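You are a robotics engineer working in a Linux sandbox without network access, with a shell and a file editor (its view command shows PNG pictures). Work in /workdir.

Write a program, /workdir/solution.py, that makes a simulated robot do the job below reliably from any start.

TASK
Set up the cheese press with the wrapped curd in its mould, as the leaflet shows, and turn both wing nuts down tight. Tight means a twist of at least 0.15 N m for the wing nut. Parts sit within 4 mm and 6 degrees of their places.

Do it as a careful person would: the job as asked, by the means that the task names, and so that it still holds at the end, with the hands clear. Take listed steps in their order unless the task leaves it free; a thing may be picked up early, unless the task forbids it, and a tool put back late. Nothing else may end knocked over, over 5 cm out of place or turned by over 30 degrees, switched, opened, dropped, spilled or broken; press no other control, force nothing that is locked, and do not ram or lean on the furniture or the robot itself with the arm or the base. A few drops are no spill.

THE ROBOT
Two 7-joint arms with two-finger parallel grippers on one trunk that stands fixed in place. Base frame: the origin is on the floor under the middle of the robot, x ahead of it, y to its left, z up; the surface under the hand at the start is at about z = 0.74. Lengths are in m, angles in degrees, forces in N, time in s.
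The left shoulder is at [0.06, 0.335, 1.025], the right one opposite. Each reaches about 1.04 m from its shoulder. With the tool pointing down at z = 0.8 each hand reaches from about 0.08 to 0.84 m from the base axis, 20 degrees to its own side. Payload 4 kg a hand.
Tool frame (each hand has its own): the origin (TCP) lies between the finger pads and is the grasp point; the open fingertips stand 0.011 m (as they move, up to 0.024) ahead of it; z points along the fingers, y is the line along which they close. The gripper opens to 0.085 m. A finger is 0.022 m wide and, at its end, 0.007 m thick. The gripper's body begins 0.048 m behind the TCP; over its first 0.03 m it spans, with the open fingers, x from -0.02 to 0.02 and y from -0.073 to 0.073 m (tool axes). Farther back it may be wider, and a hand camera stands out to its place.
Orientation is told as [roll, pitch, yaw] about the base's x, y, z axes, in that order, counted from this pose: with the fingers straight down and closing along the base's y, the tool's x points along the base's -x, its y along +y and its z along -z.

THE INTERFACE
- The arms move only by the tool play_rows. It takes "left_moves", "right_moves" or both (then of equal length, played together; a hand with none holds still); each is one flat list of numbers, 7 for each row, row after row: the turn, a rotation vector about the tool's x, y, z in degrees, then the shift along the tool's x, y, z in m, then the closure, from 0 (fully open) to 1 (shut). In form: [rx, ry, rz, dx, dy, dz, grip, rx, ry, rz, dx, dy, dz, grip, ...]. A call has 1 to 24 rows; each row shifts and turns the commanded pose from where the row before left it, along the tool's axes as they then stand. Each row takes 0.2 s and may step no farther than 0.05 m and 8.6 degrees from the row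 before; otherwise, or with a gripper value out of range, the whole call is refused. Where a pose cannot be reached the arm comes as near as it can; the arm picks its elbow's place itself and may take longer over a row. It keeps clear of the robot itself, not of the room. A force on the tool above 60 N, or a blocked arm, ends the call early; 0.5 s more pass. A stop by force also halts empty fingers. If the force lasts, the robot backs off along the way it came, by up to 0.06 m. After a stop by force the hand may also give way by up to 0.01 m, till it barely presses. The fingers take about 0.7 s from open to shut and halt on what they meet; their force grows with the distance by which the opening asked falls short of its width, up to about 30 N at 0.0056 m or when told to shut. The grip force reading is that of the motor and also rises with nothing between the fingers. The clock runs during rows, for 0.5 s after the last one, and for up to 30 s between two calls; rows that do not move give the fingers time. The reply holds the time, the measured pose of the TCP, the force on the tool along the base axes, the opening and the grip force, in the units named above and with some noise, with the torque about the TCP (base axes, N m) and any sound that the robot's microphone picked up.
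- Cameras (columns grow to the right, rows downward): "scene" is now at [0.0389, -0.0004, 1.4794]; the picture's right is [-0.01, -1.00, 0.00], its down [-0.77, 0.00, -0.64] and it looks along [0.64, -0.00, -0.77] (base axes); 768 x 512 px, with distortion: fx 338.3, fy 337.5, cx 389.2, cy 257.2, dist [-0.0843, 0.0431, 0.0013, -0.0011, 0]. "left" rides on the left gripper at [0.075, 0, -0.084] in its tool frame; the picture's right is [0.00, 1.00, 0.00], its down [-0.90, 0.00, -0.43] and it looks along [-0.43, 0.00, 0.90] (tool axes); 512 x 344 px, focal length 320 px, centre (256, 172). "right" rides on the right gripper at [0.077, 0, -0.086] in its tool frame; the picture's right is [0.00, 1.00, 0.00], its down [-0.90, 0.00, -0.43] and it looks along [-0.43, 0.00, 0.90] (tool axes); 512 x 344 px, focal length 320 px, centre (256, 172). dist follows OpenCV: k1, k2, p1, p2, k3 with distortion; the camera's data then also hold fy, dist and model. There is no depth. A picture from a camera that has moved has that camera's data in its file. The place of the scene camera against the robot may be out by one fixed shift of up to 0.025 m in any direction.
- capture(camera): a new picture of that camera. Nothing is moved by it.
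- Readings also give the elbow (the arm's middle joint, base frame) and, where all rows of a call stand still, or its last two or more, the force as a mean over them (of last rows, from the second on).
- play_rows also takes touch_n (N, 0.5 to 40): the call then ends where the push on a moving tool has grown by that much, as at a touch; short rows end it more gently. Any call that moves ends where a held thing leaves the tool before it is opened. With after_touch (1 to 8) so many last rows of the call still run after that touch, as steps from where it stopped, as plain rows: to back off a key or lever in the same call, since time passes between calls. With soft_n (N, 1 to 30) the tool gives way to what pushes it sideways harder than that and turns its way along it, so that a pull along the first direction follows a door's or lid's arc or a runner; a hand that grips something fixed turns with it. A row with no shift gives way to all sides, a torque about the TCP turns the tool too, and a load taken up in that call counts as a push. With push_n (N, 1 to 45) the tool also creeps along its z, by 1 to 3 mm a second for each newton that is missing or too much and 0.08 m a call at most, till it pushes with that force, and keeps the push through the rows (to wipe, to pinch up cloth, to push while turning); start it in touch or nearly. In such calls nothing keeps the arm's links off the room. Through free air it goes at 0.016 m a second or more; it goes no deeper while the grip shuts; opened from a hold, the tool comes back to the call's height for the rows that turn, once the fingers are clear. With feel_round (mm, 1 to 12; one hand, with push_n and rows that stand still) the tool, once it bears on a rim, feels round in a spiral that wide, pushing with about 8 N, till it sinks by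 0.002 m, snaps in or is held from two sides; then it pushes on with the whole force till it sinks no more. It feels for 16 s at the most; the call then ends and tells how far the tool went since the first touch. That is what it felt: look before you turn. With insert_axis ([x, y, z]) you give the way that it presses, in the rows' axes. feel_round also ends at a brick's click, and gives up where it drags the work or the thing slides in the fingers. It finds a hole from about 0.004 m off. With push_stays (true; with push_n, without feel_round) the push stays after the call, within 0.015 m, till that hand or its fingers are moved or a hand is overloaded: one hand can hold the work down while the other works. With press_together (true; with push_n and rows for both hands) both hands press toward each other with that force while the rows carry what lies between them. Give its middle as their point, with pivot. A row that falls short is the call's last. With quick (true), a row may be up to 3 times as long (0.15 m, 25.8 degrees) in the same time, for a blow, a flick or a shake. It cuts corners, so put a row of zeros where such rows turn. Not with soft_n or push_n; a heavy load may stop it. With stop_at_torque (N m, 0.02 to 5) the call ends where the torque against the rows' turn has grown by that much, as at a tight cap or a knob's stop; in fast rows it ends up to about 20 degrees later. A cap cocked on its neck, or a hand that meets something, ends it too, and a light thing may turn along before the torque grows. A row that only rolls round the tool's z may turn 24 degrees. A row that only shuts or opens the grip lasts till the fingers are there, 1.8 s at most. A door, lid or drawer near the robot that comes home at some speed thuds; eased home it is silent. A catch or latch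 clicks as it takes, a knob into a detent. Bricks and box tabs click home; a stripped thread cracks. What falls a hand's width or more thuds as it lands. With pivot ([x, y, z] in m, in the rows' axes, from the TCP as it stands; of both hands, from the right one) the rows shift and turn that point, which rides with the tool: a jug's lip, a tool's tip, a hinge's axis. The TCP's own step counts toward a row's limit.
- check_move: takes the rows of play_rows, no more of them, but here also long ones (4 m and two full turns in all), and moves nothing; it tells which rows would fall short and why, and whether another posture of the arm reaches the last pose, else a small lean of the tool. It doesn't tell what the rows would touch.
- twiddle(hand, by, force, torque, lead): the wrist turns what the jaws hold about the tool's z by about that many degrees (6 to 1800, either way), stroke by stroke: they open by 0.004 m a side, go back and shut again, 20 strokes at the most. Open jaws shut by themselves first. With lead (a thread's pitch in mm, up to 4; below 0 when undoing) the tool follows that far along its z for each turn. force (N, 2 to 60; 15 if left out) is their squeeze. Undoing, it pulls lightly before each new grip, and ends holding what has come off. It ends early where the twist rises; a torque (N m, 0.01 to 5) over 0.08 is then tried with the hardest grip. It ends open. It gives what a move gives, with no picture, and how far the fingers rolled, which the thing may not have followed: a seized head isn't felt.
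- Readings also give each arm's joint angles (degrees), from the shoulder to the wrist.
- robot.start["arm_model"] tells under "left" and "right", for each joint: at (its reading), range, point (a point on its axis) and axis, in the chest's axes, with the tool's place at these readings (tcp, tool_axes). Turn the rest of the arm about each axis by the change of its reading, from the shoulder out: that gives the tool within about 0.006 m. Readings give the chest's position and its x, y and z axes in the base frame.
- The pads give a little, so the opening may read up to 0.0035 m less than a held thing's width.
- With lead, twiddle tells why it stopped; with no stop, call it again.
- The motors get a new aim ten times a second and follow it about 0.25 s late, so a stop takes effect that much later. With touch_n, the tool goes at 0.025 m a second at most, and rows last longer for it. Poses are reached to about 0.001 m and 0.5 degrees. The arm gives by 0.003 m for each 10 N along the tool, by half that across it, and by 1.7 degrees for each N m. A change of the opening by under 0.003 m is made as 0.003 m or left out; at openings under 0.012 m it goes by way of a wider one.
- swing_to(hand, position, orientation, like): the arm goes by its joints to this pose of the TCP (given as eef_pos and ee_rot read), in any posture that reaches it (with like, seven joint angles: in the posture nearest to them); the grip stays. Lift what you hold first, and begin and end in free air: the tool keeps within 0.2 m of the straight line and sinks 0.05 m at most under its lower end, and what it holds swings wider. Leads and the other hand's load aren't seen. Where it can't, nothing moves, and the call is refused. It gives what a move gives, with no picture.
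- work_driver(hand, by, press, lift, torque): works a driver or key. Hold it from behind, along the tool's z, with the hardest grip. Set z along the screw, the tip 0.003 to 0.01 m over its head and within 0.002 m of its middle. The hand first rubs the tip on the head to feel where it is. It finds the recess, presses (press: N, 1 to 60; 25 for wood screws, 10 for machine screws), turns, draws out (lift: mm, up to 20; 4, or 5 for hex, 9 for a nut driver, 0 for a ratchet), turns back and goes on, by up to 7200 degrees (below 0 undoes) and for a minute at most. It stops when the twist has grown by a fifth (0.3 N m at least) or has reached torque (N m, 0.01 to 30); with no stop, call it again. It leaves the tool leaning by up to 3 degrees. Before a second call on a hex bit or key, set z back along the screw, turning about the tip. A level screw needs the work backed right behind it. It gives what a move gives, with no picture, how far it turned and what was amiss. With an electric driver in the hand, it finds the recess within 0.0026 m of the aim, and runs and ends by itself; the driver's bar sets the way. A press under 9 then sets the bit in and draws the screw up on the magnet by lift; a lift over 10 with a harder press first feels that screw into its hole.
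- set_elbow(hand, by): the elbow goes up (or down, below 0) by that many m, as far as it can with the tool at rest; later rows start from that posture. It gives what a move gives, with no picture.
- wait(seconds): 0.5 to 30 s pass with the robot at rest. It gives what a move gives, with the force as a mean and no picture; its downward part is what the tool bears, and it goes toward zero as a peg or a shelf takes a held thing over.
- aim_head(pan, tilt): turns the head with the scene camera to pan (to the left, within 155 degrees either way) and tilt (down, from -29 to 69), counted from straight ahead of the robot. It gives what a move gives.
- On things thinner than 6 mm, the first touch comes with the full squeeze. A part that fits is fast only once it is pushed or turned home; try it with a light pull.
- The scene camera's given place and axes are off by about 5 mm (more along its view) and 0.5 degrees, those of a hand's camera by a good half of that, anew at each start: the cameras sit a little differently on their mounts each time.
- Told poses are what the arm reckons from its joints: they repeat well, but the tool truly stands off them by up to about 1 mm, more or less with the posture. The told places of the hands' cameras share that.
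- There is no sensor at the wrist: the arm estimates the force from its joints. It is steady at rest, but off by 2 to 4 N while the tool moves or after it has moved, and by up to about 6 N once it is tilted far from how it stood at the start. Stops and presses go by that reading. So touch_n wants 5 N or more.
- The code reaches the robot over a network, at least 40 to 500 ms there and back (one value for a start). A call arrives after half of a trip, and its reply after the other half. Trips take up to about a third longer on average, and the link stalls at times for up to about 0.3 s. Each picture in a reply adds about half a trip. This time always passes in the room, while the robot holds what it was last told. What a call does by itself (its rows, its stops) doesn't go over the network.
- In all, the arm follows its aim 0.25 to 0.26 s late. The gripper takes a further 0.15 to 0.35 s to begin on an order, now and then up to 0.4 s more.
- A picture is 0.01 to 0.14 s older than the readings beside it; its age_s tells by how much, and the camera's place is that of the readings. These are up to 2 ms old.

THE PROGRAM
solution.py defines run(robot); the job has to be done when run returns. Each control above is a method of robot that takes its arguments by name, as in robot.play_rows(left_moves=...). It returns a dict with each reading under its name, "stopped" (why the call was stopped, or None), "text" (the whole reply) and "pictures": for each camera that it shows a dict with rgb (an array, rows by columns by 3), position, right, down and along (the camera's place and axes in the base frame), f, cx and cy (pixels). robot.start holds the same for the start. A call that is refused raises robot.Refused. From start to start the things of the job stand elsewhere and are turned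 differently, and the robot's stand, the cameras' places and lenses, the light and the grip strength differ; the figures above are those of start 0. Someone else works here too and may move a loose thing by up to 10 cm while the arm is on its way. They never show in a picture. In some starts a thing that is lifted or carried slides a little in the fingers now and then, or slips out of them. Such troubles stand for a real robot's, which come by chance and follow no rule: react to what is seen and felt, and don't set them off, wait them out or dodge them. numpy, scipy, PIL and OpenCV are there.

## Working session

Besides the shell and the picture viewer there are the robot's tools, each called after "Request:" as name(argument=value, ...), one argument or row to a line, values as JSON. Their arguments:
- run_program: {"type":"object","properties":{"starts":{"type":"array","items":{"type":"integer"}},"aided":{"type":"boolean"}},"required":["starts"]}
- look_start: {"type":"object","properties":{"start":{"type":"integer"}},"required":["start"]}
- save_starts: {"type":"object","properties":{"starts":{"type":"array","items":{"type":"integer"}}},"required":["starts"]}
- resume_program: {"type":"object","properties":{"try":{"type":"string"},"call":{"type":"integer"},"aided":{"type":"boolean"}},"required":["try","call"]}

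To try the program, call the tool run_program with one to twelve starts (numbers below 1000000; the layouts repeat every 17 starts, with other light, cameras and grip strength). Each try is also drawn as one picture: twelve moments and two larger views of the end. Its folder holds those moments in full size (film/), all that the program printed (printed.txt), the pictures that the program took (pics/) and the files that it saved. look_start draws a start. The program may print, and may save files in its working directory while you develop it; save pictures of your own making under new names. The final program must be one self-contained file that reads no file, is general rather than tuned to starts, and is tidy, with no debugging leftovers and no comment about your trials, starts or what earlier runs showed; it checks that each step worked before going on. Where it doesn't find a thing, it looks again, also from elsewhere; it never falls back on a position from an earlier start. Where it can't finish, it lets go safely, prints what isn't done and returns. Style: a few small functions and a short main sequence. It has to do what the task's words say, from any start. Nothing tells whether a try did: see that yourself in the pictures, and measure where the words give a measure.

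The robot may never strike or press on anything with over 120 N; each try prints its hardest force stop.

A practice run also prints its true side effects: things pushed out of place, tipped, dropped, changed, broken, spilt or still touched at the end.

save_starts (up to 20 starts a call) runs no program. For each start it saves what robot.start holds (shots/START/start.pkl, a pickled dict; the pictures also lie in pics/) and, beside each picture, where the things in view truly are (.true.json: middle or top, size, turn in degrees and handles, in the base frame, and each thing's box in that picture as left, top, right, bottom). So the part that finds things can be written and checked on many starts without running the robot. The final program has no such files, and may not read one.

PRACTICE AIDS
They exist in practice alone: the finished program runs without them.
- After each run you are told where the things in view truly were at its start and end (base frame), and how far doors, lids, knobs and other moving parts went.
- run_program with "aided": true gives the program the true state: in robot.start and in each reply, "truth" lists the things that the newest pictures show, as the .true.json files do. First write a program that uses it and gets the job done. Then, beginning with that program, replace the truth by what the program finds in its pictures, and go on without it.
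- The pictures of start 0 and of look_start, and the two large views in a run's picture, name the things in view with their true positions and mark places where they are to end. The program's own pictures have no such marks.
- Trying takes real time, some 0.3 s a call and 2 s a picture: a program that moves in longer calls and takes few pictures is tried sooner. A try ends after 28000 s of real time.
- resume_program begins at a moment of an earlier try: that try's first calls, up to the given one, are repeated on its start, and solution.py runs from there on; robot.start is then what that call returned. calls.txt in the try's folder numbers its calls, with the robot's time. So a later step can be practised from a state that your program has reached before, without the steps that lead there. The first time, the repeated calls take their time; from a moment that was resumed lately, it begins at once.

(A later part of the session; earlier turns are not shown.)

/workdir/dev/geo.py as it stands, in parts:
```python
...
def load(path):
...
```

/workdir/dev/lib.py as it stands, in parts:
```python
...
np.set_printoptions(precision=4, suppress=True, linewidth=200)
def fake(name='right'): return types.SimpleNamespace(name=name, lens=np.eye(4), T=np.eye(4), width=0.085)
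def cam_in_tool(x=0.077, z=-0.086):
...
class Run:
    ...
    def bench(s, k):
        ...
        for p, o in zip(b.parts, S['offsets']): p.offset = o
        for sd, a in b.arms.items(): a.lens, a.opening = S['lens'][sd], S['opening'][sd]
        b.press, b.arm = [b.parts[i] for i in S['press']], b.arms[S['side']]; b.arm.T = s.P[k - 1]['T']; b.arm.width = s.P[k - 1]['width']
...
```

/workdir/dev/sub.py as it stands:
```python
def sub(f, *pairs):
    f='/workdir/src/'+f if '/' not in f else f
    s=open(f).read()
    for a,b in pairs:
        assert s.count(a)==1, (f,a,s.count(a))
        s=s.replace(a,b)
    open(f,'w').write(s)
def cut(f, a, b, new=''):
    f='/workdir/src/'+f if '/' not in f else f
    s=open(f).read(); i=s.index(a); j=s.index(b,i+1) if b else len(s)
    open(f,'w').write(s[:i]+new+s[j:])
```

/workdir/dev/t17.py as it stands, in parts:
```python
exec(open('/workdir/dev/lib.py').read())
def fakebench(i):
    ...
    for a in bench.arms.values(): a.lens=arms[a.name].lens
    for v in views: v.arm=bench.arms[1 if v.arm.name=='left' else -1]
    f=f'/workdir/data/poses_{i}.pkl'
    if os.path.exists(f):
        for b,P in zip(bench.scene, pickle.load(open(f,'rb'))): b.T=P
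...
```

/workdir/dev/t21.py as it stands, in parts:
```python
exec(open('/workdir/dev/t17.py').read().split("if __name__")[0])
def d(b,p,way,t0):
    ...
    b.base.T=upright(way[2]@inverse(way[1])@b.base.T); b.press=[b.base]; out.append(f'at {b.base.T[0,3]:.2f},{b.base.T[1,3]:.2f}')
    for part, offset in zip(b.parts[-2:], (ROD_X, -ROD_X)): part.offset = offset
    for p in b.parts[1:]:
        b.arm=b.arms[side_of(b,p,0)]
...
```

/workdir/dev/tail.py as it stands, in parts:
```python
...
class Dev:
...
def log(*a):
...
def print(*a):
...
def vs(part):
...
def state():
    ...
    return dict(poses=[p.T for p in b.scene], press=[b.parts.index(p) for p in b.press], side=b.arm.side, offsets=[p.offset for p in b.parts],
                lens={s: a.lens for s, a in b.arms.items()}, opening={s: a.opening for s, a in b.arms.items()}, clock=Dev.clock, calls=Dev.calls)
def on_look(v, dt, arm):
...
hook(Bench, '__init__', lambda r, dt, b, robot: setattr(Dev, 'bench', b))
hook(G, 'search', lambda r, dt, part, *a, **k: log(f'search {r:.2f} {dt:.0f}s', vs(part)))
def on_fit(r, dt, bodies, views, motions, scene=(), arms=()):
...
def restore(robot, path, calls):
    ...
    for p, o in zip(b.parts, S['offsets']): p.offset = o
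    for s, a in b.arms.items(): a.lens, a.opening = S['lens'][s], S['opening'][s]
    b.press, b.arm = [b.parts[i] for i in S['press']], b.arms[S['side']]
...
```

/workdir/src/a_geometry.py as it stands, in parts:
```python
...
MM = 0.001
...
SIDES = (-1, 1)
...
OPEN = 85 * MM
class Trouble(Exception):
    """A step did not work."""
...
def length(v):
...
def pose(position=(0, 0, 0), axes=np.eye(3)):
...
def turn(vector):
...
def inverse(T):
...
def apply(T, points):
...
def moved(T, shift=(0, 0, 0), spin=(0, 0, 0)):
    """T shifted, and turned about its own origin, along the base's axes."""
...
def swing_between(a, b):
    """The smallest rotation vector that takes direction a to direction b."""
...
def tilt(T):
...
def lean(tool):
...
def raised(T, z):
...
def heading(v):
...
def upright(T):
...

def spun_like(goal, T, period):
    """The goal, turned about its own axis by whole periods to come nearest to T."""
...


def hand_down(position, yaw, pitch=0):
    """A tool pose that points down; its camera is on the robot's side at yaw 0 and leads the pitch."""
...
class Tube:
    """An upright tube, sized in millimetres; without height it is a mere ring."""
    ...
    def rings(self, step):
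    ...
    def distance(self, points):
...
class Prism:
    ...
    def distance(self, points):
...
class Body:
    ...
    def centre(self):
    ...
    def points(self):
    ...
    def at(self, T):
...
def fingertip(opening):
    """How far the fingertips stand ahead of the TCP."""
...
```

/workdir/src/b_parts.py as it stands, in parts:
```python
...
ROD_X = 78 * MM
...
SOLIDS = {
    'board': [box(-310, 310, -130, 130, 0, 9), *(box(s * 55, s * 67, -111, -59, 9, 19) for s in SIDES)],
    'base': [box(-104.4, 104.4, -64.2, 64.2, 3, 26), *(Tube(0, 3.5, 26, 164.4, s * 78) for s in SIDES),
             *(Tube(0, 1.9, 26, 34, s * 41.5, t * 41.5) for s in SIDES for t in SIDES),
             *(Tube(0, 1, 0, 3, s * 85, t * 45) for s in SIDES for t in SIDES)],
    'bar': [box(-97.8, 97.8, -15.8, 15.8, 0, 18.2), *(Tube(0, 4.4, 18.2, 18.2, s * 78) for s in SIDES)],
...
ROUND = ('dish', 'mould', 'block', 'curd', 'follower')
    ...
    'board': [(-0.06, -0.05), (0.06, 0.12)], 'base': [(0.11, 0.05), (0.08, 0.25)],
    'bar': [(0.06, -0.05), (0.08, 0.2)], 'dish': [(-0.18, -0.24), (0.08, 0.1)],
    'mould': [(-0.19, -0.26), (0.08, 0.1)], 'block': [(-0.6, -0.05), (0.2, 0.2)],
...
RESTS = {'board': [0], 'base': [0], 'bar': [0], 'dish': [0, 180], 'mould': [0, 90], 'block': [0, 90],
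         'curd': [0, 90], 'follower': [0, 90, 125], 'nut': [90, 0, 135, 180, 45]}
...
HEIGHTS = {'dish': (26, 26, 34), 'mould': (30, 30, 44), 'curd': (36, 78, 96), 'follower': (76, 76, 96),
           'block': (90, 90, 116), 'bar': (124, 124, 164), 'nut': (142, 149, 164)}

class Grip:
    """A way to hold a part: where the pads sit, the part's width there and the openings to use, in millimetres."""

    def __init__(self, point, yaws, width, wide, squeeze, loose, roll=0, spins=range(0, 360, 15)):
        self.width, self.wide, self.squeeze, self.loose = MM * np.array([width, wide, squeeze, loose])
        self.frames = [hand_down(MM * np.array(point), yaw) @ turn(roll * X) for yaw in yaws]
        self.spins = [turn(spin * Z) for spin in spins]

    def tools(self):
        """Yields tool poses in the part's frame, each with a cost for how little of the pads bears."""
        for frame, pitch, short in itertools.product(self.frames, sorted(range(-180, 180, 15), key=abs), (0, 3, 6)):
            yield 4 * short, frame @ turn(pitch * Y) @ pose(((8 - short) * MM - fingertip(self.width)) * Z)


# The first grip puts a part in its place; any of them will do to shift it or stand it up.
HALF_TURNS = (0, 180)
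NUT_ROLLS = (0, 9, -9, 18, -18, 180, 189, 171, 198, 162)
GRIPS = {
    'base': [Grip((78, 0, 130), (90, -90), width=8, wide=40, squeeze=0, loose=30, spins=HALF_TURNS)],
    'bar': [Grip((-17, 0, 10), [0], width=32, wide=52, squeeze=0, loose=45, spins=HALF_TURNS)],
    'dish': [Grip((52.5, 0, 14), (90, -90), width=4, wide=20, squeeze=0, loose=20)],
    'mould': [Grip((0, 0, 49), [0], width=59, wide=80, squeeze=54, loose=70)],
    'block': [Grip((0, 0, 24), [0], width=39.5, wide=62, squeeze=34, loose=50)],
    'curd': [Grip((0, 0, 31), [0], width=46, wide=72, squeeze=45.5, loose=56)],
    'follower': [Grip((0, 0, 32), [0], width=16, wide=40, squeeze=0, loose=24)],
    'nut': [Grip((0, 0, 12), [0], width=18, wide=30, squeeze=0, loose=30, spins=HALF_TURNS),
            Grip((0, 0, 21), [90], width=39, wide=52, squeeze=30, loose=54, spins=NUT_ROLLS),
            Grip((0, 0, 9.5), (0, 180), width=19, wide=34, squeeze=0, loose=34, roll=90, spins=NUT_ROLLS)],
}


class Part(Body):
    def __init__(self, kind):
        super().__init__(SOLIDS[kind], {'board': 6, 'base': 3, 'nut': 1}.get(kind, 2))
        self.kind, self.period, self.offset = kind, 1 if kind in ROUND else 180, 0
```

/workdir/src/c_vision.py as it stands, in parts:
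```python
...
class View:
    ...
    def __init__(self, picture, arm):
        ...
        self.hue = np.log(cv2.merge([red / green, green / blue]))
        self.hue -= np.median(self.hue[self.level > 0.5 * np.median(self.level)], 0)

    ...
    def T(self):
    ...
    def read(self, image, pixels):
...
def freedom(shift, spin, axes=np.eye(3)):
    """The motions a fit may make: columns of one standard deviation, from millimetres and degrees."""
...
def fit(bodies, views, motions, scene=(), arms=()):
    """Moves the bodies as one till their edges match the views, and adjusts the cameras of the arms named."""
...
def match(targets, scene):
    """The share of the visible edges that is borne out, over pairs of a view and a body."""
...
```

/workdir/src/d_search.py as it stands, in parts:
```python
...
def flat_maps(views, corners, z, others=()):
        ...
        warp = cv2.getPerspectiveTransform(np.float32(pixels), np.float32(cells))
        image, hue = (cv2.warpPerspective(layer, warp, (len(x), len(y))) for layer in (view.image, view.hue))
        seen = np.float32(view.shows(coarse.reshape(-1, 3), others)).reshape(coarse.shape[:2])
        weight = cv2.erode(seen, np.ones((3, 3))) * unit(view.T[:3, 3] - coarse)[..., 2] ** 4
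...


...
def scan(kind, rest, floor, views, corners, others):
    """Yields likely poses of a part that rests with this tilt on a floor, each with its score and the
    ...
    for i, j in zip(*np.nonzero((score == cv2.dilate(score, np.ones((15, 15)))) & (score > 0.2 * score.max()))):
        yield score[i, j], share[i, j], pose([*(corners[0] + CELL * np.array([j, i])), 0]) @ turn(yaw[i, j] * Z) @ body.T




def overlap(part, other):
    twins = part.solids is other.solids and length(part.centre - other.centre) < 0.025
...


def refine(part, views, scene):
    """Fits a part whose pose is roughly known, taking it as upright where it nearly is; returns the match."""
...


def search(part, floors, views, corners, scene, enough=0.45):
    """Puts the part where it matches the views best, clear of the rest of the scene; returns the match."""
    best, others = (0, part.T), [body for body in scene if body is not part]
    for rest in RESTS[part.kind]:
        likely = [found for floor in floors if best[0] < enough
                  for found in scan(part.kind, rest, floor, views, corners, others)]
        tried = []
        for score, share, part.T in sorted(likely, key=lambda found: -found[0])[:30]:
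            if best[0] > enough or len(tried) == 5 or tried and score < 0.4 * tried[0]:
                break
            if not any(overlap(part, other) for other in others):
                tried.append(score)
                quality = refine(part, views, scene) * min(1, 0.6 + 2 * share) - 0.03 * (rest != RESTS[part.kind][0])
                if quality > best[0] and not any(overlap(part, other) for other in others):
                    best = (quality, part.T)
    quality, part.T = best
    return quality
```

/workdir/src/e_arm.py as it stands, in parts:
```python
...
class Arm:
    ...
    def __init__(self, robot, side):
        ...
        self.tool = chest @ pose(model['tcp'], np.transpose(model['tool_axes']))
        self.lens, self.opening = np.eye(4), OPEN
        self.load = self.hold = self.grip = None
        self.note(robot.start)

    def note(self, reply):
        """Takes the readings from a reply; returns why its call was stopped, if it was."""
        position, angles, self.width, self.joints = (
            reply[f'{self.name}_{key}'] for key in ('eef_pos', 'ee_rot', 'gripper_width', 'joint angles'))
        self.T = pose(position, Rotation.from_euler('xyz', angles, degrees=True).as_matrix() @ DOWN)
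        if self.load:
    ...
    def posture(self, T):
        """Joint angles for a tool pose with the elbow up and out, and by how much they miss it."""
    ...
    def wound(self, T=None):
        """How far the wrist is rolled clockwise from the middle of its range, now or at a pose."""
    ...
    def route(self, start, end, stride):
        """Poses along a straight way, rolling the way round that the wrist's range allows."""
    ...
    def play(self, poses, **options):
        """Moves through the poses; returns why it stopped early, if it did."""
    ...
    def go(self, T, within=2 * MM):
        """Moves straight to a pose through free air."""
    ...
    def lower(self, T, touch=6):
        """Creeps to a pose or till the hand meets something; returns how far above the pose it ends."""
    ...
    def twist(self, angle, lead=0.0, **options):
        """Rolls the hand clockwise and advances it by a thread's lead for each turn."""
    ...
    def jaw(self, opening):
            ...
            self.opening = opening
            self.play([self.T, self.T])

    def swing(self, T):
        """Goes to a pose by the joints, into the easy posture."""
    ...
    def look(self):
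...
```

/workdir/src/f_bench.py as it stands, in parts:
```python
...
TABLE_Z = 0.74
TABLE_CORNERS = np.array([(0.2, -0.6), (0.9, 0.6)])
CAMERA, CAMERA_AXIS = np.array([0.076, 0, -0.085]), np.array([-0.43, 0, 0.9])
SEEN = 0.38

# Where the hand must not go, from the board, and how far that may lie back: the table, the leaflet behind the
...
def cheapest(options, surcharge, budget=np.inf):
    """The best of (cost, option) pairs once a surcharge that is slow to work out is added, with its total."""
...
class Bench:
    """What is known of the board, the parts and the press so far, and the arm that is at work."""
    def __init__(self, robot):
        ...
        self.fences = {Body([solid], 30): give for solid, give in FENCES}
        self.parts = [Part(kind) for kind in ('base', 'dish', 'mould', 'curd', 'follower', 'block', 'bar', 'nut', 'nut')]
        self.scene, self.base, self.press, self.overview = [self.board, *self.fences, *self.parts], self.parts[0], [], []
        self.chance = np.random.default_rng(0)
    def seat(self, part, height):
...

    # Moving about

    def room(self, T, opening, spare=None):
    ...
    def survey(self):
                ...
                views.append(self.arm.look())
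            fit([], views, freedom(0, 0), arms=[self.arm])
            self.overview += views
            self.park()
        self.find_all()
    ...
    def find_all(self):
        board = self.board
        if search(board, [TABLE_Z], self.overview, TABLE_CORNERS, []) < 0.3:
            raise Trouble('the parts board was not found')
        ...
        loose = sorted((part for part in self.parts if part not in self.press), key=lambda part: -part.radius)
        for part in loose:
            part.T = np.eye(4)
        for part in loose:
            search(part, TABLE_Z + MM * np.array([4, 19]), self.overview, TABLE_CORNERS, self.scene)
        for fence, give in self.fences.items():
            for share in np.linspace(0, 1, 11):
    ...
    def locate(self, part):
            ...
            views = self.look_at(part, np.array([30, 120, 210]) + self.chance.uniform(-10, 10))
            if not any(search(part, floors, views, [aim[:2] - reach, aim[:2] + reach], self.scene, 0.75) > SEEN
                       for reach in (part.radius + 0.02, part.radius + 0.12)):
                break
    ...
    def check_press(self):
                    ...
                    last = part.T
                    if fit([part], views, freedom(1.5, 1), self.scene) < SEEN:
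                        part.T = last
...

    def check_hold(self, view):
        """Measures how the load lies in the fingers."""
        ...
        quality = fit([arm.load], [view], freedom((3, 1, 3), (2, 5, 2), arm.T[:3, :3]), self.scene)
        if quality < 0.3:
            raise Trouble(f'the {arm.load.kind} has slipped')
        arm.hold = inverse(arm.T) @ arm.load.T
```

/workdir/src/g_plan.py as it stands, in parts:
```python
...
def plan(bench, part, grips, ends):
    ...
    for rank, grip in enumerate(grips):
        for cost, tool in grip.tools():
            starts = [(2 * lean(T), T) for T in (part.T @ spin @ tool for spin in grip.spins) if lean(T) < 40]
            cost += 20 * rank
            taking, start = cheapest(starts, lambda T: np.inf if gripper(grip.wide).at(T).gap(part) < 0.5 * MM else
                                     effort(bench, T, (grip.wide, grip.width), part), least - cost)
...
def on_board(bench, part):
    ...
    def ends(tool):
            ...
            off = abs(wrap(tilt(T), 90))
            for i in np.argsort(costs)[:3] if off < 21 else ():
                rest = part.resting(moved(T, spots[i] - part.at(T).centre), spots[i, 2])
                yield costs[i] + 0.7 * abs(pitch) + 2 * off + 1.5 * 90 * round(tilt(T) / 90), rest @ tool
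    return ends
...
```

```bash
cd /workdir; export OMP_NUM_THREADS=1 OPENBLAS_NUM_THREADS=1
python - <<'EOF'
exec(open('dev/sub.py').read())
# ---- geometry
sub('a_geometry.py', ('''def spun_like(''','''def plumb(tool):
    return moved(tool, spin=swing_between(tool[:3, 2], -Z))


def spun_like('''))
# ---- parts
cut('b_parts.py','class Grip:',None,'''class Grip:
    """A way to hold a part: where the pads sit, the part's width there and the openings to use, in millimetres.

    A low grip is made from straight above, with the fingertips on the surface that the part lies on."""

    def __init__(self, point, yaws, width, wide, squeeze, loose, roll=0, spins=range(0, 360, 15), low=False):
        self.width, self.wide, self.squeeze, self.loose = MM * np.array([width, wide, squeeze, loose])
        self.frames = [hand_down(MM * np.array(point), yaw) @ turn(roll * X) for yaw in yaws]
        self.spins, self.low = [turn(spin * Z) for spin in spins], low

    def tools(self, T):
        """Yields sets of tool poses that hold a part at T alike, each with a cost for how little of the pads bears."""
        pitches = sorted(range(-180, 180, 45 if self.low else 15), key=abs)
        for frame, pitch, short in itertools.product(self.frames, pitches, [0] if self.low else [0, 3, 6]):
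            tools = [T @ spin @ frame @ turn(pitch * Y) for spin in self.spins]
            back = pose(((8 - short) * MM - fingertip(self.width)) * Z)
            yield 4 * short, [(plumb(tool) if self.low else tool) @ back for tool in tools if lean(tool) < 40]


# The first grip puts a part in its place; any of them will do to shift it or stand it up.
HALF_TURNS = (0, 180)
GRIPS = {
    'base': [Grip((78, 0, 130), (90, -90), width=8, wide=40, squeeze=0, loose=30, spins=HALF_TURNS)],
    'bar': [Grip((-17, 0, 10), [0], width=32, wide=52, squeeze=0, loose=45, spins=HALF_TURNS)],
    'dish': [Grip((52.5, 0, 14), (90, -90), width=4, wide=20, squeeze=0, loose=20)],
    'mould': [Grip((0, 0, 49), [0], width=59, wide=80, squeeze=54, loose=70)],
    'block': [Grip((0, 0, 24), [0], width=39.5, wide=62, squeeze=34, loose=50)],
    'curd': [Grip((0, 0, 31), [0], width=46, wide=72, squeeze=45.5, loose=56)],
    'follower': [Grip((0, 0, 32), [0], width=16, wide=40, squeeze=0, loose=24)],
    'nut': [Grip((0, 0, 12), [0], width=18, wide=30, squeeze=0, loose=30, spins=HALF_TURNS),
            Grip((0, 0, 20.5), [90], width=38.5, wide=48, squeeze=30, loose=54, spins=HALF_TURNS, low=True),
            Grip((0, 0, 9.5), (0, 180), width=19, wide=34, squeeze=0, loose=34, roll=90, spins=HALF_TURNS)],
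}


class Part(Body):
    """A part, with the turn after which it looks the same and the least match that counts as seeing it."""

    def __init__(self, kind, offset=0):
        super().__init__(SOLIDS[kind], {'board': 6, 'base': 3, 'nut': 1}.get(kind, 2))
        self.kind, self.offset, self.period = kind, offset, 1 if kind in ROUND else 180
        self.seen = 0.22 if kind == 'curd' else 0.35


''')
sub('b_parts.py', ("'bar': [(0.06, -0.05), (0.08, 0.2)]","'bar': [(0.08, 0), (0.1, 0.3)]"))
# ---- vision
sub('c_vision.py', ("self.hue -= np.median(self.hue[self.level > 0.5 * np.median(self.level)], 0)","self.wood = np.median(self.hue[self.level > 0.5 * np.median(self.level)], 0)"))
sub('d_search.py', ("for layer in (view.image, view.hue))","for layer in (view.image, view.hue))\n        hue -= view.arm.wood"),
    ("@ body.T\n\n\n\n\n","@ body.T\n\n\n"))
cut('d_search.py','def search(',None,'''def search(part, floors, views, corners, scene, enough=0.45):
    """Puts the part where it matches the views best, clear of the rest of the scene; returns the match.

    Where nothing matches, it stays where it was last known."""
    last, others = part.T, [body for body in scene if body is not part]

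    def clear():
        return not any(overlap(part, other) for other in others)

    quality = refine(part, views, scene)
    best = (quality, part.T) if quality > part.seen and clear() else (part.seen, last)
    for rest in RESTS[part.kind]:
        likely = [found for floor in floors if best[0] < enough
                  for found in scan(part.kind, rest, floor, views, corners, others)]
        tried = []
        for score, share, part.T in sorted(likely, key=lambda found: -found[0])[:30]:
            if best[0] > enough or len(tried) == 5 or tried and score < 0.4 * tried[0]:
                break
            if clear():
                tried.append(score)
                quality = refine(part, views, scene) * min(1, 0.6 + 2 * share) - 0.03 * (rest != RESTS[part.kind][0])
                if quality > best[0] and clear():
                    best = (quality, part.T)
    quality, part.T = best
    return quality * (quality > part.seen)


''')
# ---- arm
sub('e_arm.py', ('''        self.lens, self.opening = np.eye(4), OPEN
        self.load = self.hold = self.grip = None
''','''        self.lens, self.wood, self.opening = np.eye(4), np.zeros(2), OPEN
        self.load = self.hold = self.grip = None
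'''),
('''        position, angles, self.width, self.joints = (
            reply[f'{self.name}_{key}'] for key in ('eef_pos', 'ee_rot', 'gripper_width', 'joint angles'))
''','''        position, angles, self.width, self.squeeze, self.joints = (
            reply[f'{self.name}_{key}'] for key in ('eef_pos', 'ee_rot', 'gripper_width', 'gripper_force', 'joint angles'))
'''),
('''            self.play([self.T, self.T])
''','''            if self.play([self.T, self.T]):
                self.play([self.T, self.T])

    def holds(self):
        return self.squeeze > 1 and abs(self.width - self.grip.width) < min(4 * MM, 0.7 * self.grip.width)

    def clasp(self, grip):
        """Shuts the fingers, a little further each time if a soft thing gives way; tells whether they hold it."""
        self.grip = grip
        for extra in (0, 0.6 * MM, 1.2 * MM) if grip.squeeze else [0]:
            self.jaw(grip.squeeze - extra)
            if self.holds():
                return True
            self.jaw(grip.loose)
'''))
# ---- bench
sub('f_bench.py', ("SEEN = 0.38\n",""),
("""        self.parts = [Part(kind) for kind in ('base', 'dish', 'mould', 'curd', 'follower', 'block', 'bar', 'nut', 'nut')]
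""","""        self.nuts = [Part('nut', side * ROD_X) for side in SIDES]
        self.parts = [*map(Part, ('base', 'dish', 'mould', 'curd', 'follower', 'block', 'bar')), *self.nuts]
"""),
("""            fit([], views, freedom(0, 0), arms=[self.arm])
""","""            fit([], views, freedom(0, 0), arms=[self.arm])
            self.arm.wood = np.median([view.wood for view in views], 0)
"""),
("if search(board, [TABLE_Z], self.overview, TABLE_CORNERS, []) < 0.3:","if not search(board, [TABLE_Z], self.overview, TABLE_CORNERS, []):"),
("""        for part in loose:
            part.T = np.eye(4)
        for part in loose:
            search(part, TABLE_Z + MM * np.array([4, 19]), self.overview, TABLE_CORNERS, self.scene)
""","""        for done, part in enumerate(loose, 1):
            known = [body for body in self.scene if body not in loose[done:]]
            search(part, TABLE_Z + MM * np.array([4, 19]), self.overview, TABLE_CORNERS, known)
"""),
("self.scene, 0.75) > SEEN\n","self.scene, 0.65)\n"),
("self.scene) < SEEN:","self.scene) < part.seen:"),
("if quality < 0.3:\n            raise Trouble(f'the {arm.load.kind} has slipped')","if quality < arm.load.seen or not arm.holds():\n            raise Trouble(f'the {arm.load.kind} has slipped')"),
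("""    def check_hold(self, view):""",'''    def follow_press(self, view):
        if fit(self.press, [view], freedom((1.5, 1.5, 0), (0, 0, 0.4)), self.scene) < 0.3:
            raise Trouble('the press is no longer where it was')

    def check_hold(self, view):'''))
# ---- plan
sub('g_plan.py', ('''        for cost, tool in grip.tools():
            starts = [(2 * lean(T), T) for T in (part.T @ spin @ tool for spin in grip.spins) if lean(T) < 40]
            cost += 20 * rank
''','''        for cost, tools in grip.tools(part.T):
            starts, cost = [(2 * lean(T), T) for T in tools], cost + 20 * rank
'''), ("if off < 21 else ():","if off < 33 else ():"), ("+ 2 * off + 1.5 * 90 * round(tilt(T) / 90)","+ 3 * off + 200 * round(tilt(T) / 90)"))
EOF
cat > src/h_job.py <<'EOF'
# ---------------------------------------------------------------- handling

def pick(bench, part, grip, tool):
    """Takes a part, after a last look that it is still there, and lifts it clear."""
    arm = bench.arm
    arm.jaw(grip.wide)
    hover = raised(tool, part.points()[:, 2].max() + fingertip(grip.wide) + 0.018)
    bench.travel(hover)
    twin, others = part.at(part.T), [body for body in bench.scene if body is not part]
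    if fit([twin], [arm.look()], freedom((3, 3, 0), 0), others) < part.seen or length(twin.centre - part.centre) > 3 * MM:
        raise Trouble(f'the {part.kind} is no longer where it was')
    arm.go(hover, within=0.7 * MM)
    arm.lower(moved(tool, -6 * MM * grip.low * Z))
    if arm.T[2, 3] > tool[2, 3] + 4 * MM:
        raise Trouble(f'the fingers met something on the way to the {part.kind}')
    if not arm.clasp(grip):
        raise Trouble(f'the fingers missed the {part.kind}')
    arm.load, arm.hold = part, inverse(arm.T) @ part.T
    arm.play(arm.route(arm.T, moved(arm.T, 0.015 * Z), 4 * MM))
    bench.check_hold(arm.look())


def release(arm):
    arm.load = None
    arm.jaw(arm.grip.loose)


def put_down(bench, tool):
    """Lowers the load on to the surface under that tool pose and lets go."""
    arm = bench.arm
    bench.travel(moved(tool, 0.02 * Z))
    arm.lower(moved(tool, -0.008 * Z), touch=9 if arm.load is bench.base else 6)
    release(arm)


def insert(bench, part, tool):
    """Centres the load over its place by sight, lowers it in and lets go."""
    arm = bench.arm
    _, low, entry = MM * np.array(HEIGHTS[part.kind])

    def aim(height):
        return spun_like(bench.seat(part, height), part.T, 180 if part.kind == 'bar' else 1) @ inverse(arm.hold)

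    bench.travel(moved(tool, (entry - low + 0.014) * Z))
    for attempt in range(4):
        for _ in range(2):
            view = arm.look()
            bench.check_hold(view)
            bench.follow_press(view)
            aside = np.append(bench.chance.normal(0, 0.3 * MM * attempt, 2), 0)
            arm.go(moved(aim(entry + 0.006), aside), within=0.5 * MM)
        if arm.lower(moved(arm.T, (low - 0.002 - bench.height(part)) * Z)) < 6 * MM:
            return release(arm)
        arm.go(raised(arm.T, aim(entry + 0.008)[2, 3]))
    raise Trouble(f'the {part.kind} does not go into its place')


def shove(bench, part):
    """Pushes a part that cannot be gripped where it lies a little way towards more room."""
    arm, options, foot = bench.arm, [], part.points()[:, 2].min()
    others = [body for body in bench.scene if body is not part]
    ring = Tube(0, part.radius / MM + 12, 5, 5).rings(5 * MM)[:, :3] + (*part.centre[:2], foot)
    for yaw, height, side in itertools.product(range(0, 360, 20), (3 * MM, 12 * MM), SIDES):
        way = side * turn(yaw * Z)[:3, 0]
        back = ((part.centre - part.points()) @ way).max() + 0.016
        start = hand_down((*(part.centre - back * way)[:2], foot + height + fingertip(0)), yaw)
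        crowd = np.mean(np.min([other.distance(ring + 0.025 * way) for other in others], 0) < 0)
        options.append((300 * crowd + 1000 * height, (start, moved(start, 0.03 * way))))
    _, way = cheapest(options, lambda ends: sum(effort(bench, T, [0], part) for T in ends))
    if not way:
        raise Trouble(f'the {part.kind} cannot be reached')
    arm.jaw(0)
    bench.travel(raised(way[0], part.points()[:, 2].max() + fingertip(0) + 0.015))
    if arm.lower(way[0]) < 4 * MM:
        arm.play(arm.route(arm.T, moved(arm.T, way[1][:3, 3] - way[0][:3, 3]), 3 * MM), touch_n=8)


def let_go(bench):
    """Leaves what the hand still holds on a free spot, and takes the hand out of the way."""
    arm = bench.arm
    if arm.load and arm.holds():
        ends = near_robot if arm.load is bench.base else on_board
        openings = (arm.grip.loose, arm.grip.width)
        _, tool = cheapest(ends(bench, arm.load)(inverse(arm.hold)), lambda T: effort(bench, T, openings, arm.load))
        put_down(bench, arm.T if tool is None else tool)
    elif arm.grip and arm.opening < arm.grip.loose:
        release(arm)
    bench.park()


# ---------------------------------------------------------------- the wing nuts

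PITCH, WIDE_OF_WINGS, TIGHT = 1.25 * MM, 52 * MM, 0.3


def straddle(bench, nut):
    """Measures a nut on its rod and sets the open fingers beside its wings; returns how far it is from the bar."""
    arm = bench.arm
    arm.jaw(WIDE_OF_WINGS)
    above = hand_down(bench.seat(nut, 0.21)[:3, 3], 0)
    bench.travel(above @ turn(-arm.wound(above) * Z))
    view = arm.look()
    nut.T = bench.seat(nut, bench.height(nut))
    bench.follow_press(view)
    twins = [nut.at(nut.T @ turn(yaw * Z)) for yaw in range(0, 180, 20)]
    others = [body for body in bench.scene if body is not nut]
    matches = [fit([twin], [view], freedom((0, 0, 2), (0, 0, 8)), others) for twin in twins]
    if max(matches) < nut.seen:
        raise Trouble('a nut is not on its rod')
    nut.T = twins[np.argmax(matches)].T
    tool = spun_like(hand_down(bench.seat(nut, 170.5 * MM)[:3, 3], heading(nut.T[:, 0])), arm.T, 180)
    arm.go(raised(tool, arm.T[2, 3]), within=0.5 * MM)
    if arm.lower(tool) > 3 * MM:
        raise Trouble('the fingers met something on the way to a nut')
    return bench.height(nut) - HEIGHTS['nut'][0] * MM


def stroke(arm, angle):
    """Turns the nut between the fingers clockwise by up to that angle; returns how far, and whether it resisted."""
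    if arm.wound() + angle > 100:
        arm.jaw(WIDE_OF_WINGS)
        arm.twist(-180, PITCH)
    arm.grip, before = GRIPS['nut'][0], arm.wound()
    arm.jaw(0)
    if arm.width < 0.012:
        raise Trouble('the fingers missed the nut')
    stopped = arm.twist(min(angle, 100 - before), PITCH, stop_at_torque=TIGHT)
    return arm.wound() - before, stopped


def run_down(bench, attempt, nut):
    """Spins a nut down till it is just short of the bar."""
    bench.use(-1 if bench.base.T[1, 3] > 0 else 1)
    for _ in range(4):
        angle = 360 * (straddle(bench, nut) - 0.8 * MM) / PITCH
        if angle < 180:
            return
        while angle > 30:
            turned, resisted = stroke(bench.arm, min(angle, 180))
            nut.T = moved(nut.T, -PITCH * turned / 360 * Z)
            angle = 0 if resisted else angle - turned
    raise Trouble('a nut does not run down its rod')


# ---------------------------------------------------------------- the job

def seated(bench, part):
    low, high, _ = MM * np.array(HEIGHTS[part.kind])
    x, y, z = apply(inverse(bench.base.T), part.T[:3, 3])
    top = high if part.kind == 'nut' else low
    return np.hypot(x - part.offset, y) < 4 * MM and low - 3 * MM < z < top + 3 * MM and tilt(part.T) < 6


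def side_of(bench, part, attempt):
    return 1 if part.T[1, 3] + bench.chance.normal(0, 0.04 * attempt) > 0 else -1


def place_base(bench, attempt):
    base = bench.base
    bench.press = []
    bench.use(side_of(bench, base, attempt))
    bench.locate(base)
    way = plan(bench, base, GRIPS['base'], near_robot(bench, base))
    if not way:
        raise Trouble('the base cannot be reached')
    pick(bench, base, *way[:2])
    put_down(bench, way[2])
    base.T = upright(base.T)
    bench.press = [base]
    bench.check_press()


def put_on(bench, attempt, part):
    """Brings a part to its place; one that cannot be taken for that is first stood up on a free spot."""
    bench.use(side_of(bench, part, attempt))
    for _ in range(5):
        bench.locate(part)
        if seated(bench, part):
            break
        if way := plan(bench, part, GRIPS[part.kind][:1], on_press(bench, part)):
            pick(bench, part, *way[:2])
            insert(bench, part, way[2])
            if part.kind == 'curd':
                part.T = bench.seat(part, HEIGHTS['curd'][0] * MM)
            break
        if way := plan(bench, part, GRIPS[part.kind], on_board(bench, part)):
            pick(bench, part, *way[:2])
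            put_down(bench, way[2])
        else:
            shove(bench, part)
    if refine(part, bench.check_press(), bench.scene) < part.seen or not seated(bench, part):
        raise Trouble(f'the {part.kind} is not in its place')
    bench.press.append(part)


def persist(bench, step, *what):
    """Does a step; after a mishap it frees the hand, looks over the table afresh and tries again."""
    for attempt in range(6):
        try:
            if attempt or not bench.overview:
                let_go(bench)
                bench.survey()
            return step(bench, attempt, *what)
        except (Trouble, bench.arm.robot.Refused) as mishap:
            print(f'Trying again: {mishap}')
    raise Trouble(f'{step.__name__} failed')


def wake(bench):
    for arm in bench.arms.values():
        if np.abs(arm.posture(arm.T)[0] - arm.joints)[:6].max() > 60:
            arm.swing(hand_down((0.52, 0.4 * arm.side, 1.06), 90 * arm.side))
        bench.arm = arm
        bench.park()


def run(robot):
    bench = Bench(robot)
    wake(bench)
    persist(bench, place_base)
    for part in bench.parts[1:]:
        persist(bench, put_on, part)
    for nut in bench.nuts:
        persist(bench, run_down, nut)
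    persist(bench, tighten)
    let_go(bench)
EOF
python - <<'EOF'
exec(open('/workdir/dev/sub.py').read())
sub('f_bench.py', ("    # Moving about\n",'''    def height(self, part):
        return part.T[2, 3] - self.base.T[2, 3]

    # Moving about
'''))
sub('/workdir/dev/t17.py', ("    for v in views: v.arm=bench.arms[1 if v.arm.name=='left' else -1]\n","    for v in views: v.arm=bench.arms[1 if v.arm.name=='left' else -1]\n    for a in bench.arms.values(): a.wood=np.median([v.wood for v in views if v.arm is a],0)\n"))
sub('/workdir/dev/t21.py', ("    for part, offset in zip(b.parts[-2:], (ROD_X, -ROD_X)): part.offset = offset\n",""))
sub('/workdir/dev/lib.py', ("lens=np.eye(4), T","lens=np.eye(4), wood=np.zeros(2), T"), ("for sd, a in b.arms.items(): a.lens, a.opening = S['lens'][sd], S['opening'][sd]","for sd, a in b.arms.items(): a.lens, a.opening, a.wood = S['lens'][sd], S['opening'][sd], S.get('wood', {}).get(sd, a.wood)"))
sub('/workdir/dev/tail.py', ("clock=Dev.clock, calls","wood={s: a.wood for s, a in b.arms.items()}, clock=Dev.clock, calls"), ("a.lens, a.opening = S['lens'][s], S['opening'][s]","a.lens, a.opening, a.wood = S['lens'][s], S['opening'][s], S['wood'][s]"))
EOF
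mkdir -p data/old; mv data/poses_*.pkl data/old/
(python dev/t21.py 0 1 2 3 4 5 6 7 8 > data/t21a.txt 2>&1 &) ; (python dev/t21.py 9 10 11 12 13 14 15 16 > data/t21b.txt 2>&1 &); sleep 240; cat data/t21?.txt
```

```text
0 bas 0.81 1/0 | dis 0.73 0/0 | mou 0.80 0/0 | cur 0.56 1/0 | fol 0.70 1/0 | blo 0.89 1/0 | bar 0.84 0/0 | nut 0.60 0/-7 | nut 0.60 0/-2 nuts apart 0.184 63
0 basR g0 l0/0 e0/2 0s | at 0.34,0.03 | disL g0 l0/0 e2/4 2s | mouR g0 l0/0 e3/2 1s | curR g0 l0/0 e2/15 3s | folL g0 l0/0 e1/2 2s | bloL g0 l0/0 e0/1 2s | barR g0 l0/0 e1/23 0s | *nutR g1 l0/0 e1/2 7s t83 | *nutR g1 l0/75 e1/8 6s t15 | nutR g0 l0/0 e1/34 2s | *nutR g1 l0/75 e25/5 2s t13 | nutR g0 l0/0 e2/36 2s
1 bas 0.77 0/0 | dis 0.72 1/0 | mou 0.84 1/0 | cur 0.59 1/0 | fol 0.56 1/0 | blo 0.87 1/0 | bar 0.83 0/0 | nut 0.59 1/1 | nut 0.62 1/-1 nuts apart 0.098 63
1 basL g0 l0/0 e2/2 0s | at 0.36,0.04 | disL g0 l0/0 e1/7 2s | mouR g0 l0/0 e0/3 1s | curR g0 l0/0 e3/15 2s | folL g0 l0/0 e2/3 1s | bloL g0 l0/0 e1/2 1s | barL g0 l0/0 e0/21 0s | *nutR g1 l0/60 e1/3 6s t31 | nutR g0 l0/0 e3/34 2s | *nutR g1 l0/60 e25/3 2s t29 | nutR g0 l0/0 e3/34 2s
2 bas 0.74 1/0 | dis 0.74 1/0 | mou 0.80 0/0 | cur 0.47 0/0 | fol 0.65 1/-3 | blo 0.90 1/0 | bar 0.88 1/0 | nut 0.49 1/7 | nut 0.52 1/4 nuts apart 0.245 61
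9 bas 0.81 1/0 | dis 0.74 0/0 | mou 0.79 1/0 | cur 0.62 1/0 | fol 0.72 1/0 | blo 0.91 1/-0 | bar 0.89 1/0 | nut 0.70 2/0 | nut 0.58 0/1 nuts apart 0.218 61
9 basR g0 l0/0 e0/2 0s | at 0.33,0.04 | disL g0 l0/0 e2/4 2s | mouR g0 l0/0 e3/2 2s | curR g0 l0/0 e2/15 2s | folL g0 l0/0 e1/2 2s | bloL g0 l10/15 e4/8 6s | barR g0 l0/0 e0/23 0s | *nutR g1 l0/75 e1/16 5s t15 | nutR g0 l0/0 e1/33 2s | *nutR g2 l3/0 e25/2 6s t90 | *nutR g1 l0/75 e1/7 5s t15 | nutR g0 l0/0 e3/38 2s
10 bas 0.76 1/0 | dis 0.71 1/0 | mou 0.78 1/-0 | cur 0.56 232/102 | fol 0.63 1/0 | blo 0.90 1/0 | bar 0.84 1/0 | nut 0.55 2/1 | nut 0.55 1/6 nuts apart 0.209 69
10 basL g0 l0/0 e2/2 0s | at 0.33,0.09 | disL g0 l0/0 e1/7 2s | mouR g0 l16/30 e3/8 4s | *curL g0 l12/75 e17/8 11s t15 | curL g0 l0/0 e2/20 2s | folL g0 l0/0 e1/4 1s | bloL g0 l0/0 e3/7 2s | barL g0 l0/0 e1/26 0s | *nutR g2 l14/0 e33/3 4s t90 | *nutR g1 l0/60 e31/3 7s t30 | nutR g0 l0/0 e1/34 2s | *nutR g1 l0/0 e26/1 5s t96 | *nutR g1 l0/60 e0/0 7s t30 | nutR g0 l0/0 e2/34 2s
```

```bash
cd /workdir; export OMP_NUM_THREADS=1 OPENBLAS_NUM_THREADS=1
cat > dev/t28.py <<'EOF'
exec(open('/workdir/dev/t17.py').read().split("if __name__")[0])
i=int(sys.argv[1]); kind=sys.argv[2]
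b,T=fakebench(i); p=[q for q in b.parts if q.kind==kind][0]; t=[t for t in T if t['kind']==kind][0]; print(t, p.centre, tilt(p.T))
others=[o for o in b.scene if o is not p]
for rest in RESTS[kind]:
    L=[(*f,z) for z in (4,19) for f in scan(kind,rest,.74+z*MM,b.overview,TABLE_CORNERS,others)]
    for s,sh,T_,z in sorted(L,key=lambda f:-f[0])[:5]:
        p.T=T_; o=[getattr(o,'kind','fence') for o in others if overlap(p,o)]
        print(rest,round(s,3),round(sh,2),z,T_[:3,3],o,round(refine(p,b.overview,b.scene),2),p.centre,round(tilt(p.T)))
print([(a.name,a.wood) for a in b.arms.values()]); print(np.round([v.wood for v in b.overview],2).tolist())
EOF
python dev/t28.py 10 curd; sleep 400; cat data/t21?.txt | grep -v "at 0"
```

```text
{'name': 'wrapped curd', 'centre': [0.586, -0.201, 0.769], 'size': [0.049, 0.049, 0.04], 'yaw': -134.0, 'tilt': 0, 'foot_top_z': [0.749, 0.789], 'kind': 'curd'} [0.5538 0.0288 0.7585] 101.95529914163052
0 0.337 0.93 19 [ 0.584  -0.2025  0.759 ] [] 0.44 [ 0.5847 -0.2016  0.7684] 0
0 0.309 0.9 4 [ 0.5825 -0.2055  0.744 ] [] 0.44 [ 0.5847 -0.2016  0.7684] 0
0 0.104 0.22 4 [0.521 0.276 0.744] [] 0.41 [0.5155 0.274  0.7545] 23
0 0.082 0.21 19 [0.5255 0.279  0.759 ] [] 0.3 [0.5257 0.2791 0.7764] 8
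0 0.074 0.51 4 [ 0.509  -0.1185  0.744 ] [] 0.09 [ 0.5073 -0.1123  0.7569] 0
90 0.262 0.52 19 [0.6785 0.3    0.783 ] [] 0.19 [0.6759 0.2758 0.7834] 82
90 0.237 0.54 19 [0.6815 0.258  0.783 ] [] 0.15 [0.6901 0.2745 0.7774] 98
90 0.222 0.31 4 [0.5405 0.021  0.768 ] [] 0.55 [0.5536 0.025  0.758 ] 102
90 0.208 0.32 4 [0.5405 0.075  0.768 ] [] 0.49 [0.5545 0.0763 0.7599] 104
90 0.198 0.94 4 [ 0.593  -0.1815  0.768 ] [] 0.2 [ 0.5853 -0.2013  0.7686] 89
[('right', array([0.213 , 0.3042], dtype=float32)), ('left', array([0.2463, 0.3006], dtype=float32))]
[[0.20000000298023224, 0.28999999165534973], [0.20999999344348907, 0.3100000023841858], [0.2199999988079071, 0.3199999928474426], [0.2199999988079071, 0.3100000023841858], [0.20999999344348907, 0.30000001192092896], [0.17000000178813934, 0.27000001072883606], [0.25, 0.3199999928474426], [0.25, 0.33000001311302185], [0.25, 0.28999999165534973], [0.25, 0.3100000023841858], [0.2199999988079071, 0.28999999165534973], [0.1899999976158142, 0.2800000011920929]]
0 bas 0.81 1/0 | dis 0.73 0/0 | mou 0.80 0/0 | cur 0.56 1/0 | fol 0.70 1/0 | blo 0.89 1/0 | bar 0.84 0/0 | nut 0.60 0/-7 | nut 0.60 0/-2 nuts apart 0.184 63
1 bas 0.77 0/0 | dis 0.72 1/0 | mou 0.84 1/0 | cur 0.59 1/0 | fol 0.56 1/0 | blo 0.87 1/0 | bar 0.83 0/0 | nut 0.59 1/1 | nut 0.62 1/-1 nuts apart 0.098 63
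2 bas 0.74 1/0 | dis 0.74 1/0 | mou 0.80 0/0 | cur 0.47 0/0 | fol 0.65 1/-3 | blo 0.90 1/0 | bar 0.88 1/0 | nut 0.49 1/7 | nut 0.52 1/4 nuts apart 0.245 61
3 bas 0.79 1/0 | dis 0.74 1/0 | mou 0.85 0/0 | cur 0.53 1/0 | fol 0.46 4/-8 | blo 0.90 1/0 | bar 0.85 1/0 | nut 0.62 0/-6 | nut 0.59 1/0 nuts apart 0.200 71
4 bas 0.81 1/0 | dis 0.72 0/0 | mou 0.88 0/0 | cur 0.62 1/0 | fol 0.75 0/0 | blo 0.92 0/0 | bar 0.85 1/4 | nut 0.70 0/3 | nut 0.63 1/-0 nuts apart 0.351 59
5 bas 0.74 0/0 | dis 0.70 1/0 | mou 0.74 0/0 | cur 0.44 0/0 | fol 0.63 1/0 | blo 0.86 1/0 | bar 0.79 0/0 | nut 0.49 0/4 | nut 0.47 1/4 nuts apart 0.093 62
6 bas 0.79 1/0 | dis 0.75 1/0 | mou 0.81 1/0 | cur 0.59 1/0 | fol 0.72 1/0 | blo 0.92 1/0 | bar 0.89 1/0 | nut 0.65 1/-2 | nut 0.67 0/-1 nuts apart 0.136 60
9 bas 0.81 1/0 | dis 0.74 0/0 | mou 0.79 1/0 | cur 0.62 1/0 | fol 0.72 1/0 | blo 0.91 1/-0 | bar 0.89 1/0 | nut 0.70 2/0 | nut 0.58 0/1 nuts apart 0.218 61
10 bas 0.76 1/0 | dis 0.71 1/0 | mou 0.78 1/-0 | cur 0.56 232/102 | fol 0.63 1/0 | blo 0.90 1/0 | bar 0.84 1/0 | nut 0.55 2/1 | nut 0.55 1/6 nuts apart 0.209 69
11 bas 0.76 1/0 | dis 0.76 1/0 | mou 0.82 0/0 | cur 0.64 0/0 | fol 0.69 1/0 | blo 0.86 1/0 | bar 0.81 1/4 | nut 0.62 1/2 | nut 0.65 1/-0 nuts apart 0.110 71
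12 bas 0.80 1/0 | dis 0.74 1/0 | mou 0.82 0/0 | cur 0.61 0/0 | fol 0.70 1/-0 | blo 0.89 1/0 | bar 0.89 0/0 | nut 0.58 1/-4 | nut 0.62 1/-7 nuts apart 0.174 69
13 bas 0.78 1/0 | dis 0.76 1/1 | mou 0.88 0/0 | cur 0.60 1/0 | fol 0.72 1/0 | blo 0.90 0/0 | bar 0.85 1/0 | nut 0.60 0/2 | nut 0.61 1/-2 nuts apart 0.121 66
14 bas 0.64 1/0 | dis 0.65 2/0 | mou 0.78 1/0 | cur 0.57 1/0 | fol 0.42 5/-17 | blo 0.76 1/-0 | bar 0.69 3/5 | nut 0.64 1/0 | nut 0.55 1/2 nuts apart 0.299 73
```

```bash
cd /workdir; export OMP_NUM_THREADS=1 OPENBLAS_NUM_THREADS=1
python - <<'EOF'
exec(open('dev/sub.py').read())
cut('d_search.py','def overlap(','def refine(','''def buried(part, others):
    """The share of a part that lies well within other bodies; all of it where its twin is known to be."""
    points = part.points() + 5 * MM * Z
    inside = np.zeros(len(points), bool)
    for other in others:
        twins = part.solids is other.solids and length(part.centre - other.centre) < 0.025
        inside |= twins or other.distance(points) < -0.5 * MM
    return inside.mean()


''')
cut('d_search.py','def search(',None,'''def search(part, floors, views, corners, scene, doubt=0.1):
    """Puts the part where it matches the views best, clear of the rest of the scene; tells whether it was seen.

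    The search goes on while the match is within the doubt of too poor. Unseen, the part stays where it was."""
    others = [body for body in scene if body is not part]
    best, place = part.seen, part.T
    if (quality := refine(part, views, scene) - 1.5 * buried(part, others)) > best:
        best, place = quality, part.T
    for rest in RESTS[part.kind]:
        likely = [found for floor in floors if best < part.seen + doubt
                  for found in scan(part.kind, rest, floor, views, corners, others)]
        tried = []
        for score, share, part.T in sorted(likely, key=lambda found: -found[0])[:30]:
            if best > part.seen + doubt or len(tried) == 5 or tried and score < 0.4 * tried[0]:
                break
            if buried(part, others) < 0.3:
                tried.append(score)
                quality = refine(part, views, scene) * min(1, 0.6 + 2 * share) - 1.5 * buried(part, others)
                if quality - 0.03 * (rest != RESTS[part.kind][0]) > best:
                    best, place = quality, part.T
    part.T = place
    return best > part.seen


''')
sub('f_bench.py',("self.scene, 0.65)\n","self.scene, 0.25)\n"))
sub('/workdir/dev/tail.py',("log(f'search {r:.2f} {dt:.0f}s', vs(part))","log(f'search {r} {match([(v, part) for v in a[1]], a[3]):.2f} {dt:.0f}s', vs(part))"))
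EOF
sleep 100; cat data/t21?.txt | cut -c1-500 | sed 's/ | dis[LR].*bar[LR]/ .. /' | grep "at 0\|^[78] \|^1[56] "
```

```text
0 basR g0 l0/0 e0/2 0s | at 0.34,0.03 ..  g0 l0/0 e1/23 0s | *nutR g1 l0/0 e1/2 7s t83 | *nutR g1 l0/75 e1/8 6s t15 | nutR g0 l0/0 e1/34 2s | *nutR g1 l0/75 e25/5 2s t13 | nutR g0 l0/0 e2/36 2s
1 basL g0 l0/0 e2/2 0s | at 0.36,0.04 ..  g0 l0/0 e0/21 0s | *nutR g1 l0/60 e1/3 6s t31 | nutR g0 l0/0 e3/34 2s | *nutR g1 l0/60 e25/3 2s t29 | nutR g0 l0/0 e3/34 2s
2 basR g0 l15/15 e1/2 1s | at 0.36,0.15 ..  g0 l0/0 e2/31 1s | *nutR g1 l0/0 e27/3 11s t97 | *nutR g1 l0/60 e3/1 6s t30 | nutR g0 l0/0 e0/33 3s | *nutR g1 l0/0 e14/2 4s t94 | *nutR g1 l0/60 e1/2 7s t30 | nutR g0 l0/0 e0/35 2s
3 basL g0 l0/0 e2/2 0s | at 0.32,0.02 ..  g0 l0/0 e2/21 0s | *nutR g1 l0/0 e1/2 8s t84 | *nutR g1 l0/60 e2/1 7s t30 | nutR g0 l0/0 e1/34 2s | nutR g0 l0/0 e35/32 2s
4 basR g0 l0/0 e1/3 1s | at 0.39,0.03 ..  g0 l4/0 e1/22 0s | *nutR g2 l3/0 e9/2 4s t90 | *nutR g1 l0/75 e3/0 6s t15 | nutR g0 l0/0 e1/33 2s | *nutR g1 l0/75 e1/3 5s t15 | nutR g0 l0/0 e1/34 2s
5 basR g0 l0/0 e3/3 0s | at 0.35,0.03 ..  g0 l0/0 e1/20 0s | *nutR g1 l0/75 e28/9 1s t19 | nutR g0 l0/0 e2/37 2s | *nut: NONE 1s
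6 basL g0 l0/0 e2/2 0s | at 0.34,0.02 ..  g0 l0/0 e0/21 0s | *nutR g1 l0/75 e22/3 6s t13 | nutR g0 l0/0 e2/34 2s | *nutR g1 l0/60 e1/1 3s t29 | nutR g0 l0/0 e0/39 2s
7 bas 0.76 1/-0 | dis 0.71 1/0 | mou 0.81 0/0 | cur 0.56 1/0 | fol 0.63 1/0 | blo 0.85 1/-0 | bar 0.86 1/0 | nut 0.64 1/-2 | nut 0.55 1/-6 nuts apart 0.175 62
7 basR g0 l1/0 e2/2 0s | at 0.32,0.03 ..  g0 l0/0 e2/24 0s | *nutR g1 l0/60 e3/0 5s t26 | nutR g0 l0/0 e1/41 2s | *nutR g1 l0/60 e22/0 6s t24 | nutR g0 l0/0 e2/33 2s
8 bas 0.79 0/0 | dis 0.76 1/0 | mou 0.83 0/0 | cur 0.56 1/0 | fol 0.69 1/0 | blo 0.89 1/0 | bar 0.87 0/0 | nut 0.60 1/2 | nut 0.54 0/-0 nuts apart 0.324 69
8 basL g0 l0/0 e2/2 0s | at 0.33,0.07 ..  g0 l0/0 e1/23 0s | *nutR g1 l0/60 e56/2 3s t32 | nutR g0 l0/0 e2/33 2s | *nut: NONE 0s
9 basR g0 l0/0 e0/2 0s | at 0.33,0.04 ..  g0 l0/0 e0/23 0s | *nutR g1 l0/75 e1/16 5s t15 | nutR g0 l0/0 e1/33 2s | *nutR g2 l3/0 e25/2 6s t90 | *nutR g1 l0/75 e1/7 5s t15 | nutR g0 l0/0 e3/38 2s
10 basL g0 l0/0 e2/2 0s | at 0.33,0.09 ..  g0 l0/0 e1/26 0s | *nutR g2 l14/0 e33/3 4s t90 | *nutR g1 l0/60 e31/3 7s t30 | nutR g0 l0/0 e1/34 2s | *nutR g1 l0/0 e26/1 5s t96 | *nutR g1 l0/60 e0/0 7s t30 | nutR g0 l0/0 e2/34 2s
11 basR g0 l0/0 e3/1 0s | at 0.39,0.02 ..  g0 l4/0 e1/13 1s | *nutR g1 l0/75 e1/25 6s t17 | nutR g0 l0/0 e1/35 2s | *nutR g1 l0/75 e2/7 5s t15 | nutR g0 l0/0 e1/35 2s
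12 basL g0 l0/0 e2/2 0s | at 0.37,0.04 ..  g0 l0/0 e2/24 0s | *nutR g1 l0/75 e0/6 4s t11 | nutR g0 l0/0 e3/34 2s | *nutR g1 l0/0 e14/2 9s t83 | *nutR g1 l0/75 e2/7 5s t15 | nutR g0 l0/0 e0/35 3s
13 basL g0 l0/0 e2/2 0s | at 0.39,0.12 ..  g0 l0/0 e1/22 0s | *nutR g1 l0/60 e9/1 6s t32 | nutR g0 l0/0 e1/33 2s | *nutR g1 l0/0 e3/0 5s t88 | *nutR g1 l0/60 e2/1 4s t30 | nutR g0 l0/0 e3/34 2s
14 basR g0 l0/0 e2/2 0s | at 0.38,0.04 ..  g0 l5/0 e2/25 0s | *nutR g1 l0/75 e12/5 2s t15 | nutR g0 l0/0 e2/34 2s | *nutR g1 l0/75 e22/7 5s t17 | nutR g0 l0/0 e3/34 2s
15 bas 0.78 0/0 | dis 0.78 1/0 | mou 0.81 1/0 | cur 0.55 0/0 | fol 0.69 0/-0 | blo 0.89 1/0 | bar 0.80 0/0 | nut 0.62 0/7 | nut 0.50 2/-4 nuts apart 0.119 63
15 basR g0 l15/15 e2/2 1s | at 0.40,0.03 ..  g0 l0/0 e2/15 0s | *nutR g1 l0/75 e2/18 5s t22 | nutR g0 l0/0 e2/33 2s | *nutR g2 l17/0 e69/2 2s t90 | *nutR g1 l0/75 e2/11 5s t15 | nutR g0 l0/0 e2/33 2s
16 bas 0.71 1/0 | dis 0.74 0/0 | mou 0.81 2/0 | cur 0.53 2/0 | fol 0.74 1/0 | blo 0.87 1/0 | bar 0.81 1/4 | nut 0.59 2/-0 | nut 0.62 1/3 nuts apart 0.163 58
16 basL g0 l0/0 e10/2 0s | at 0.39,0.03 ..  g0 l4/0 e3/22 0s | *nutR g1 l0/75 e93/2 4s t15 | nutR g0 l0/0 e1/34 2s | *nutR g1 l0/60 e18/0 4s t33 | nutR g0 l0/0 e0/33 2s
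```

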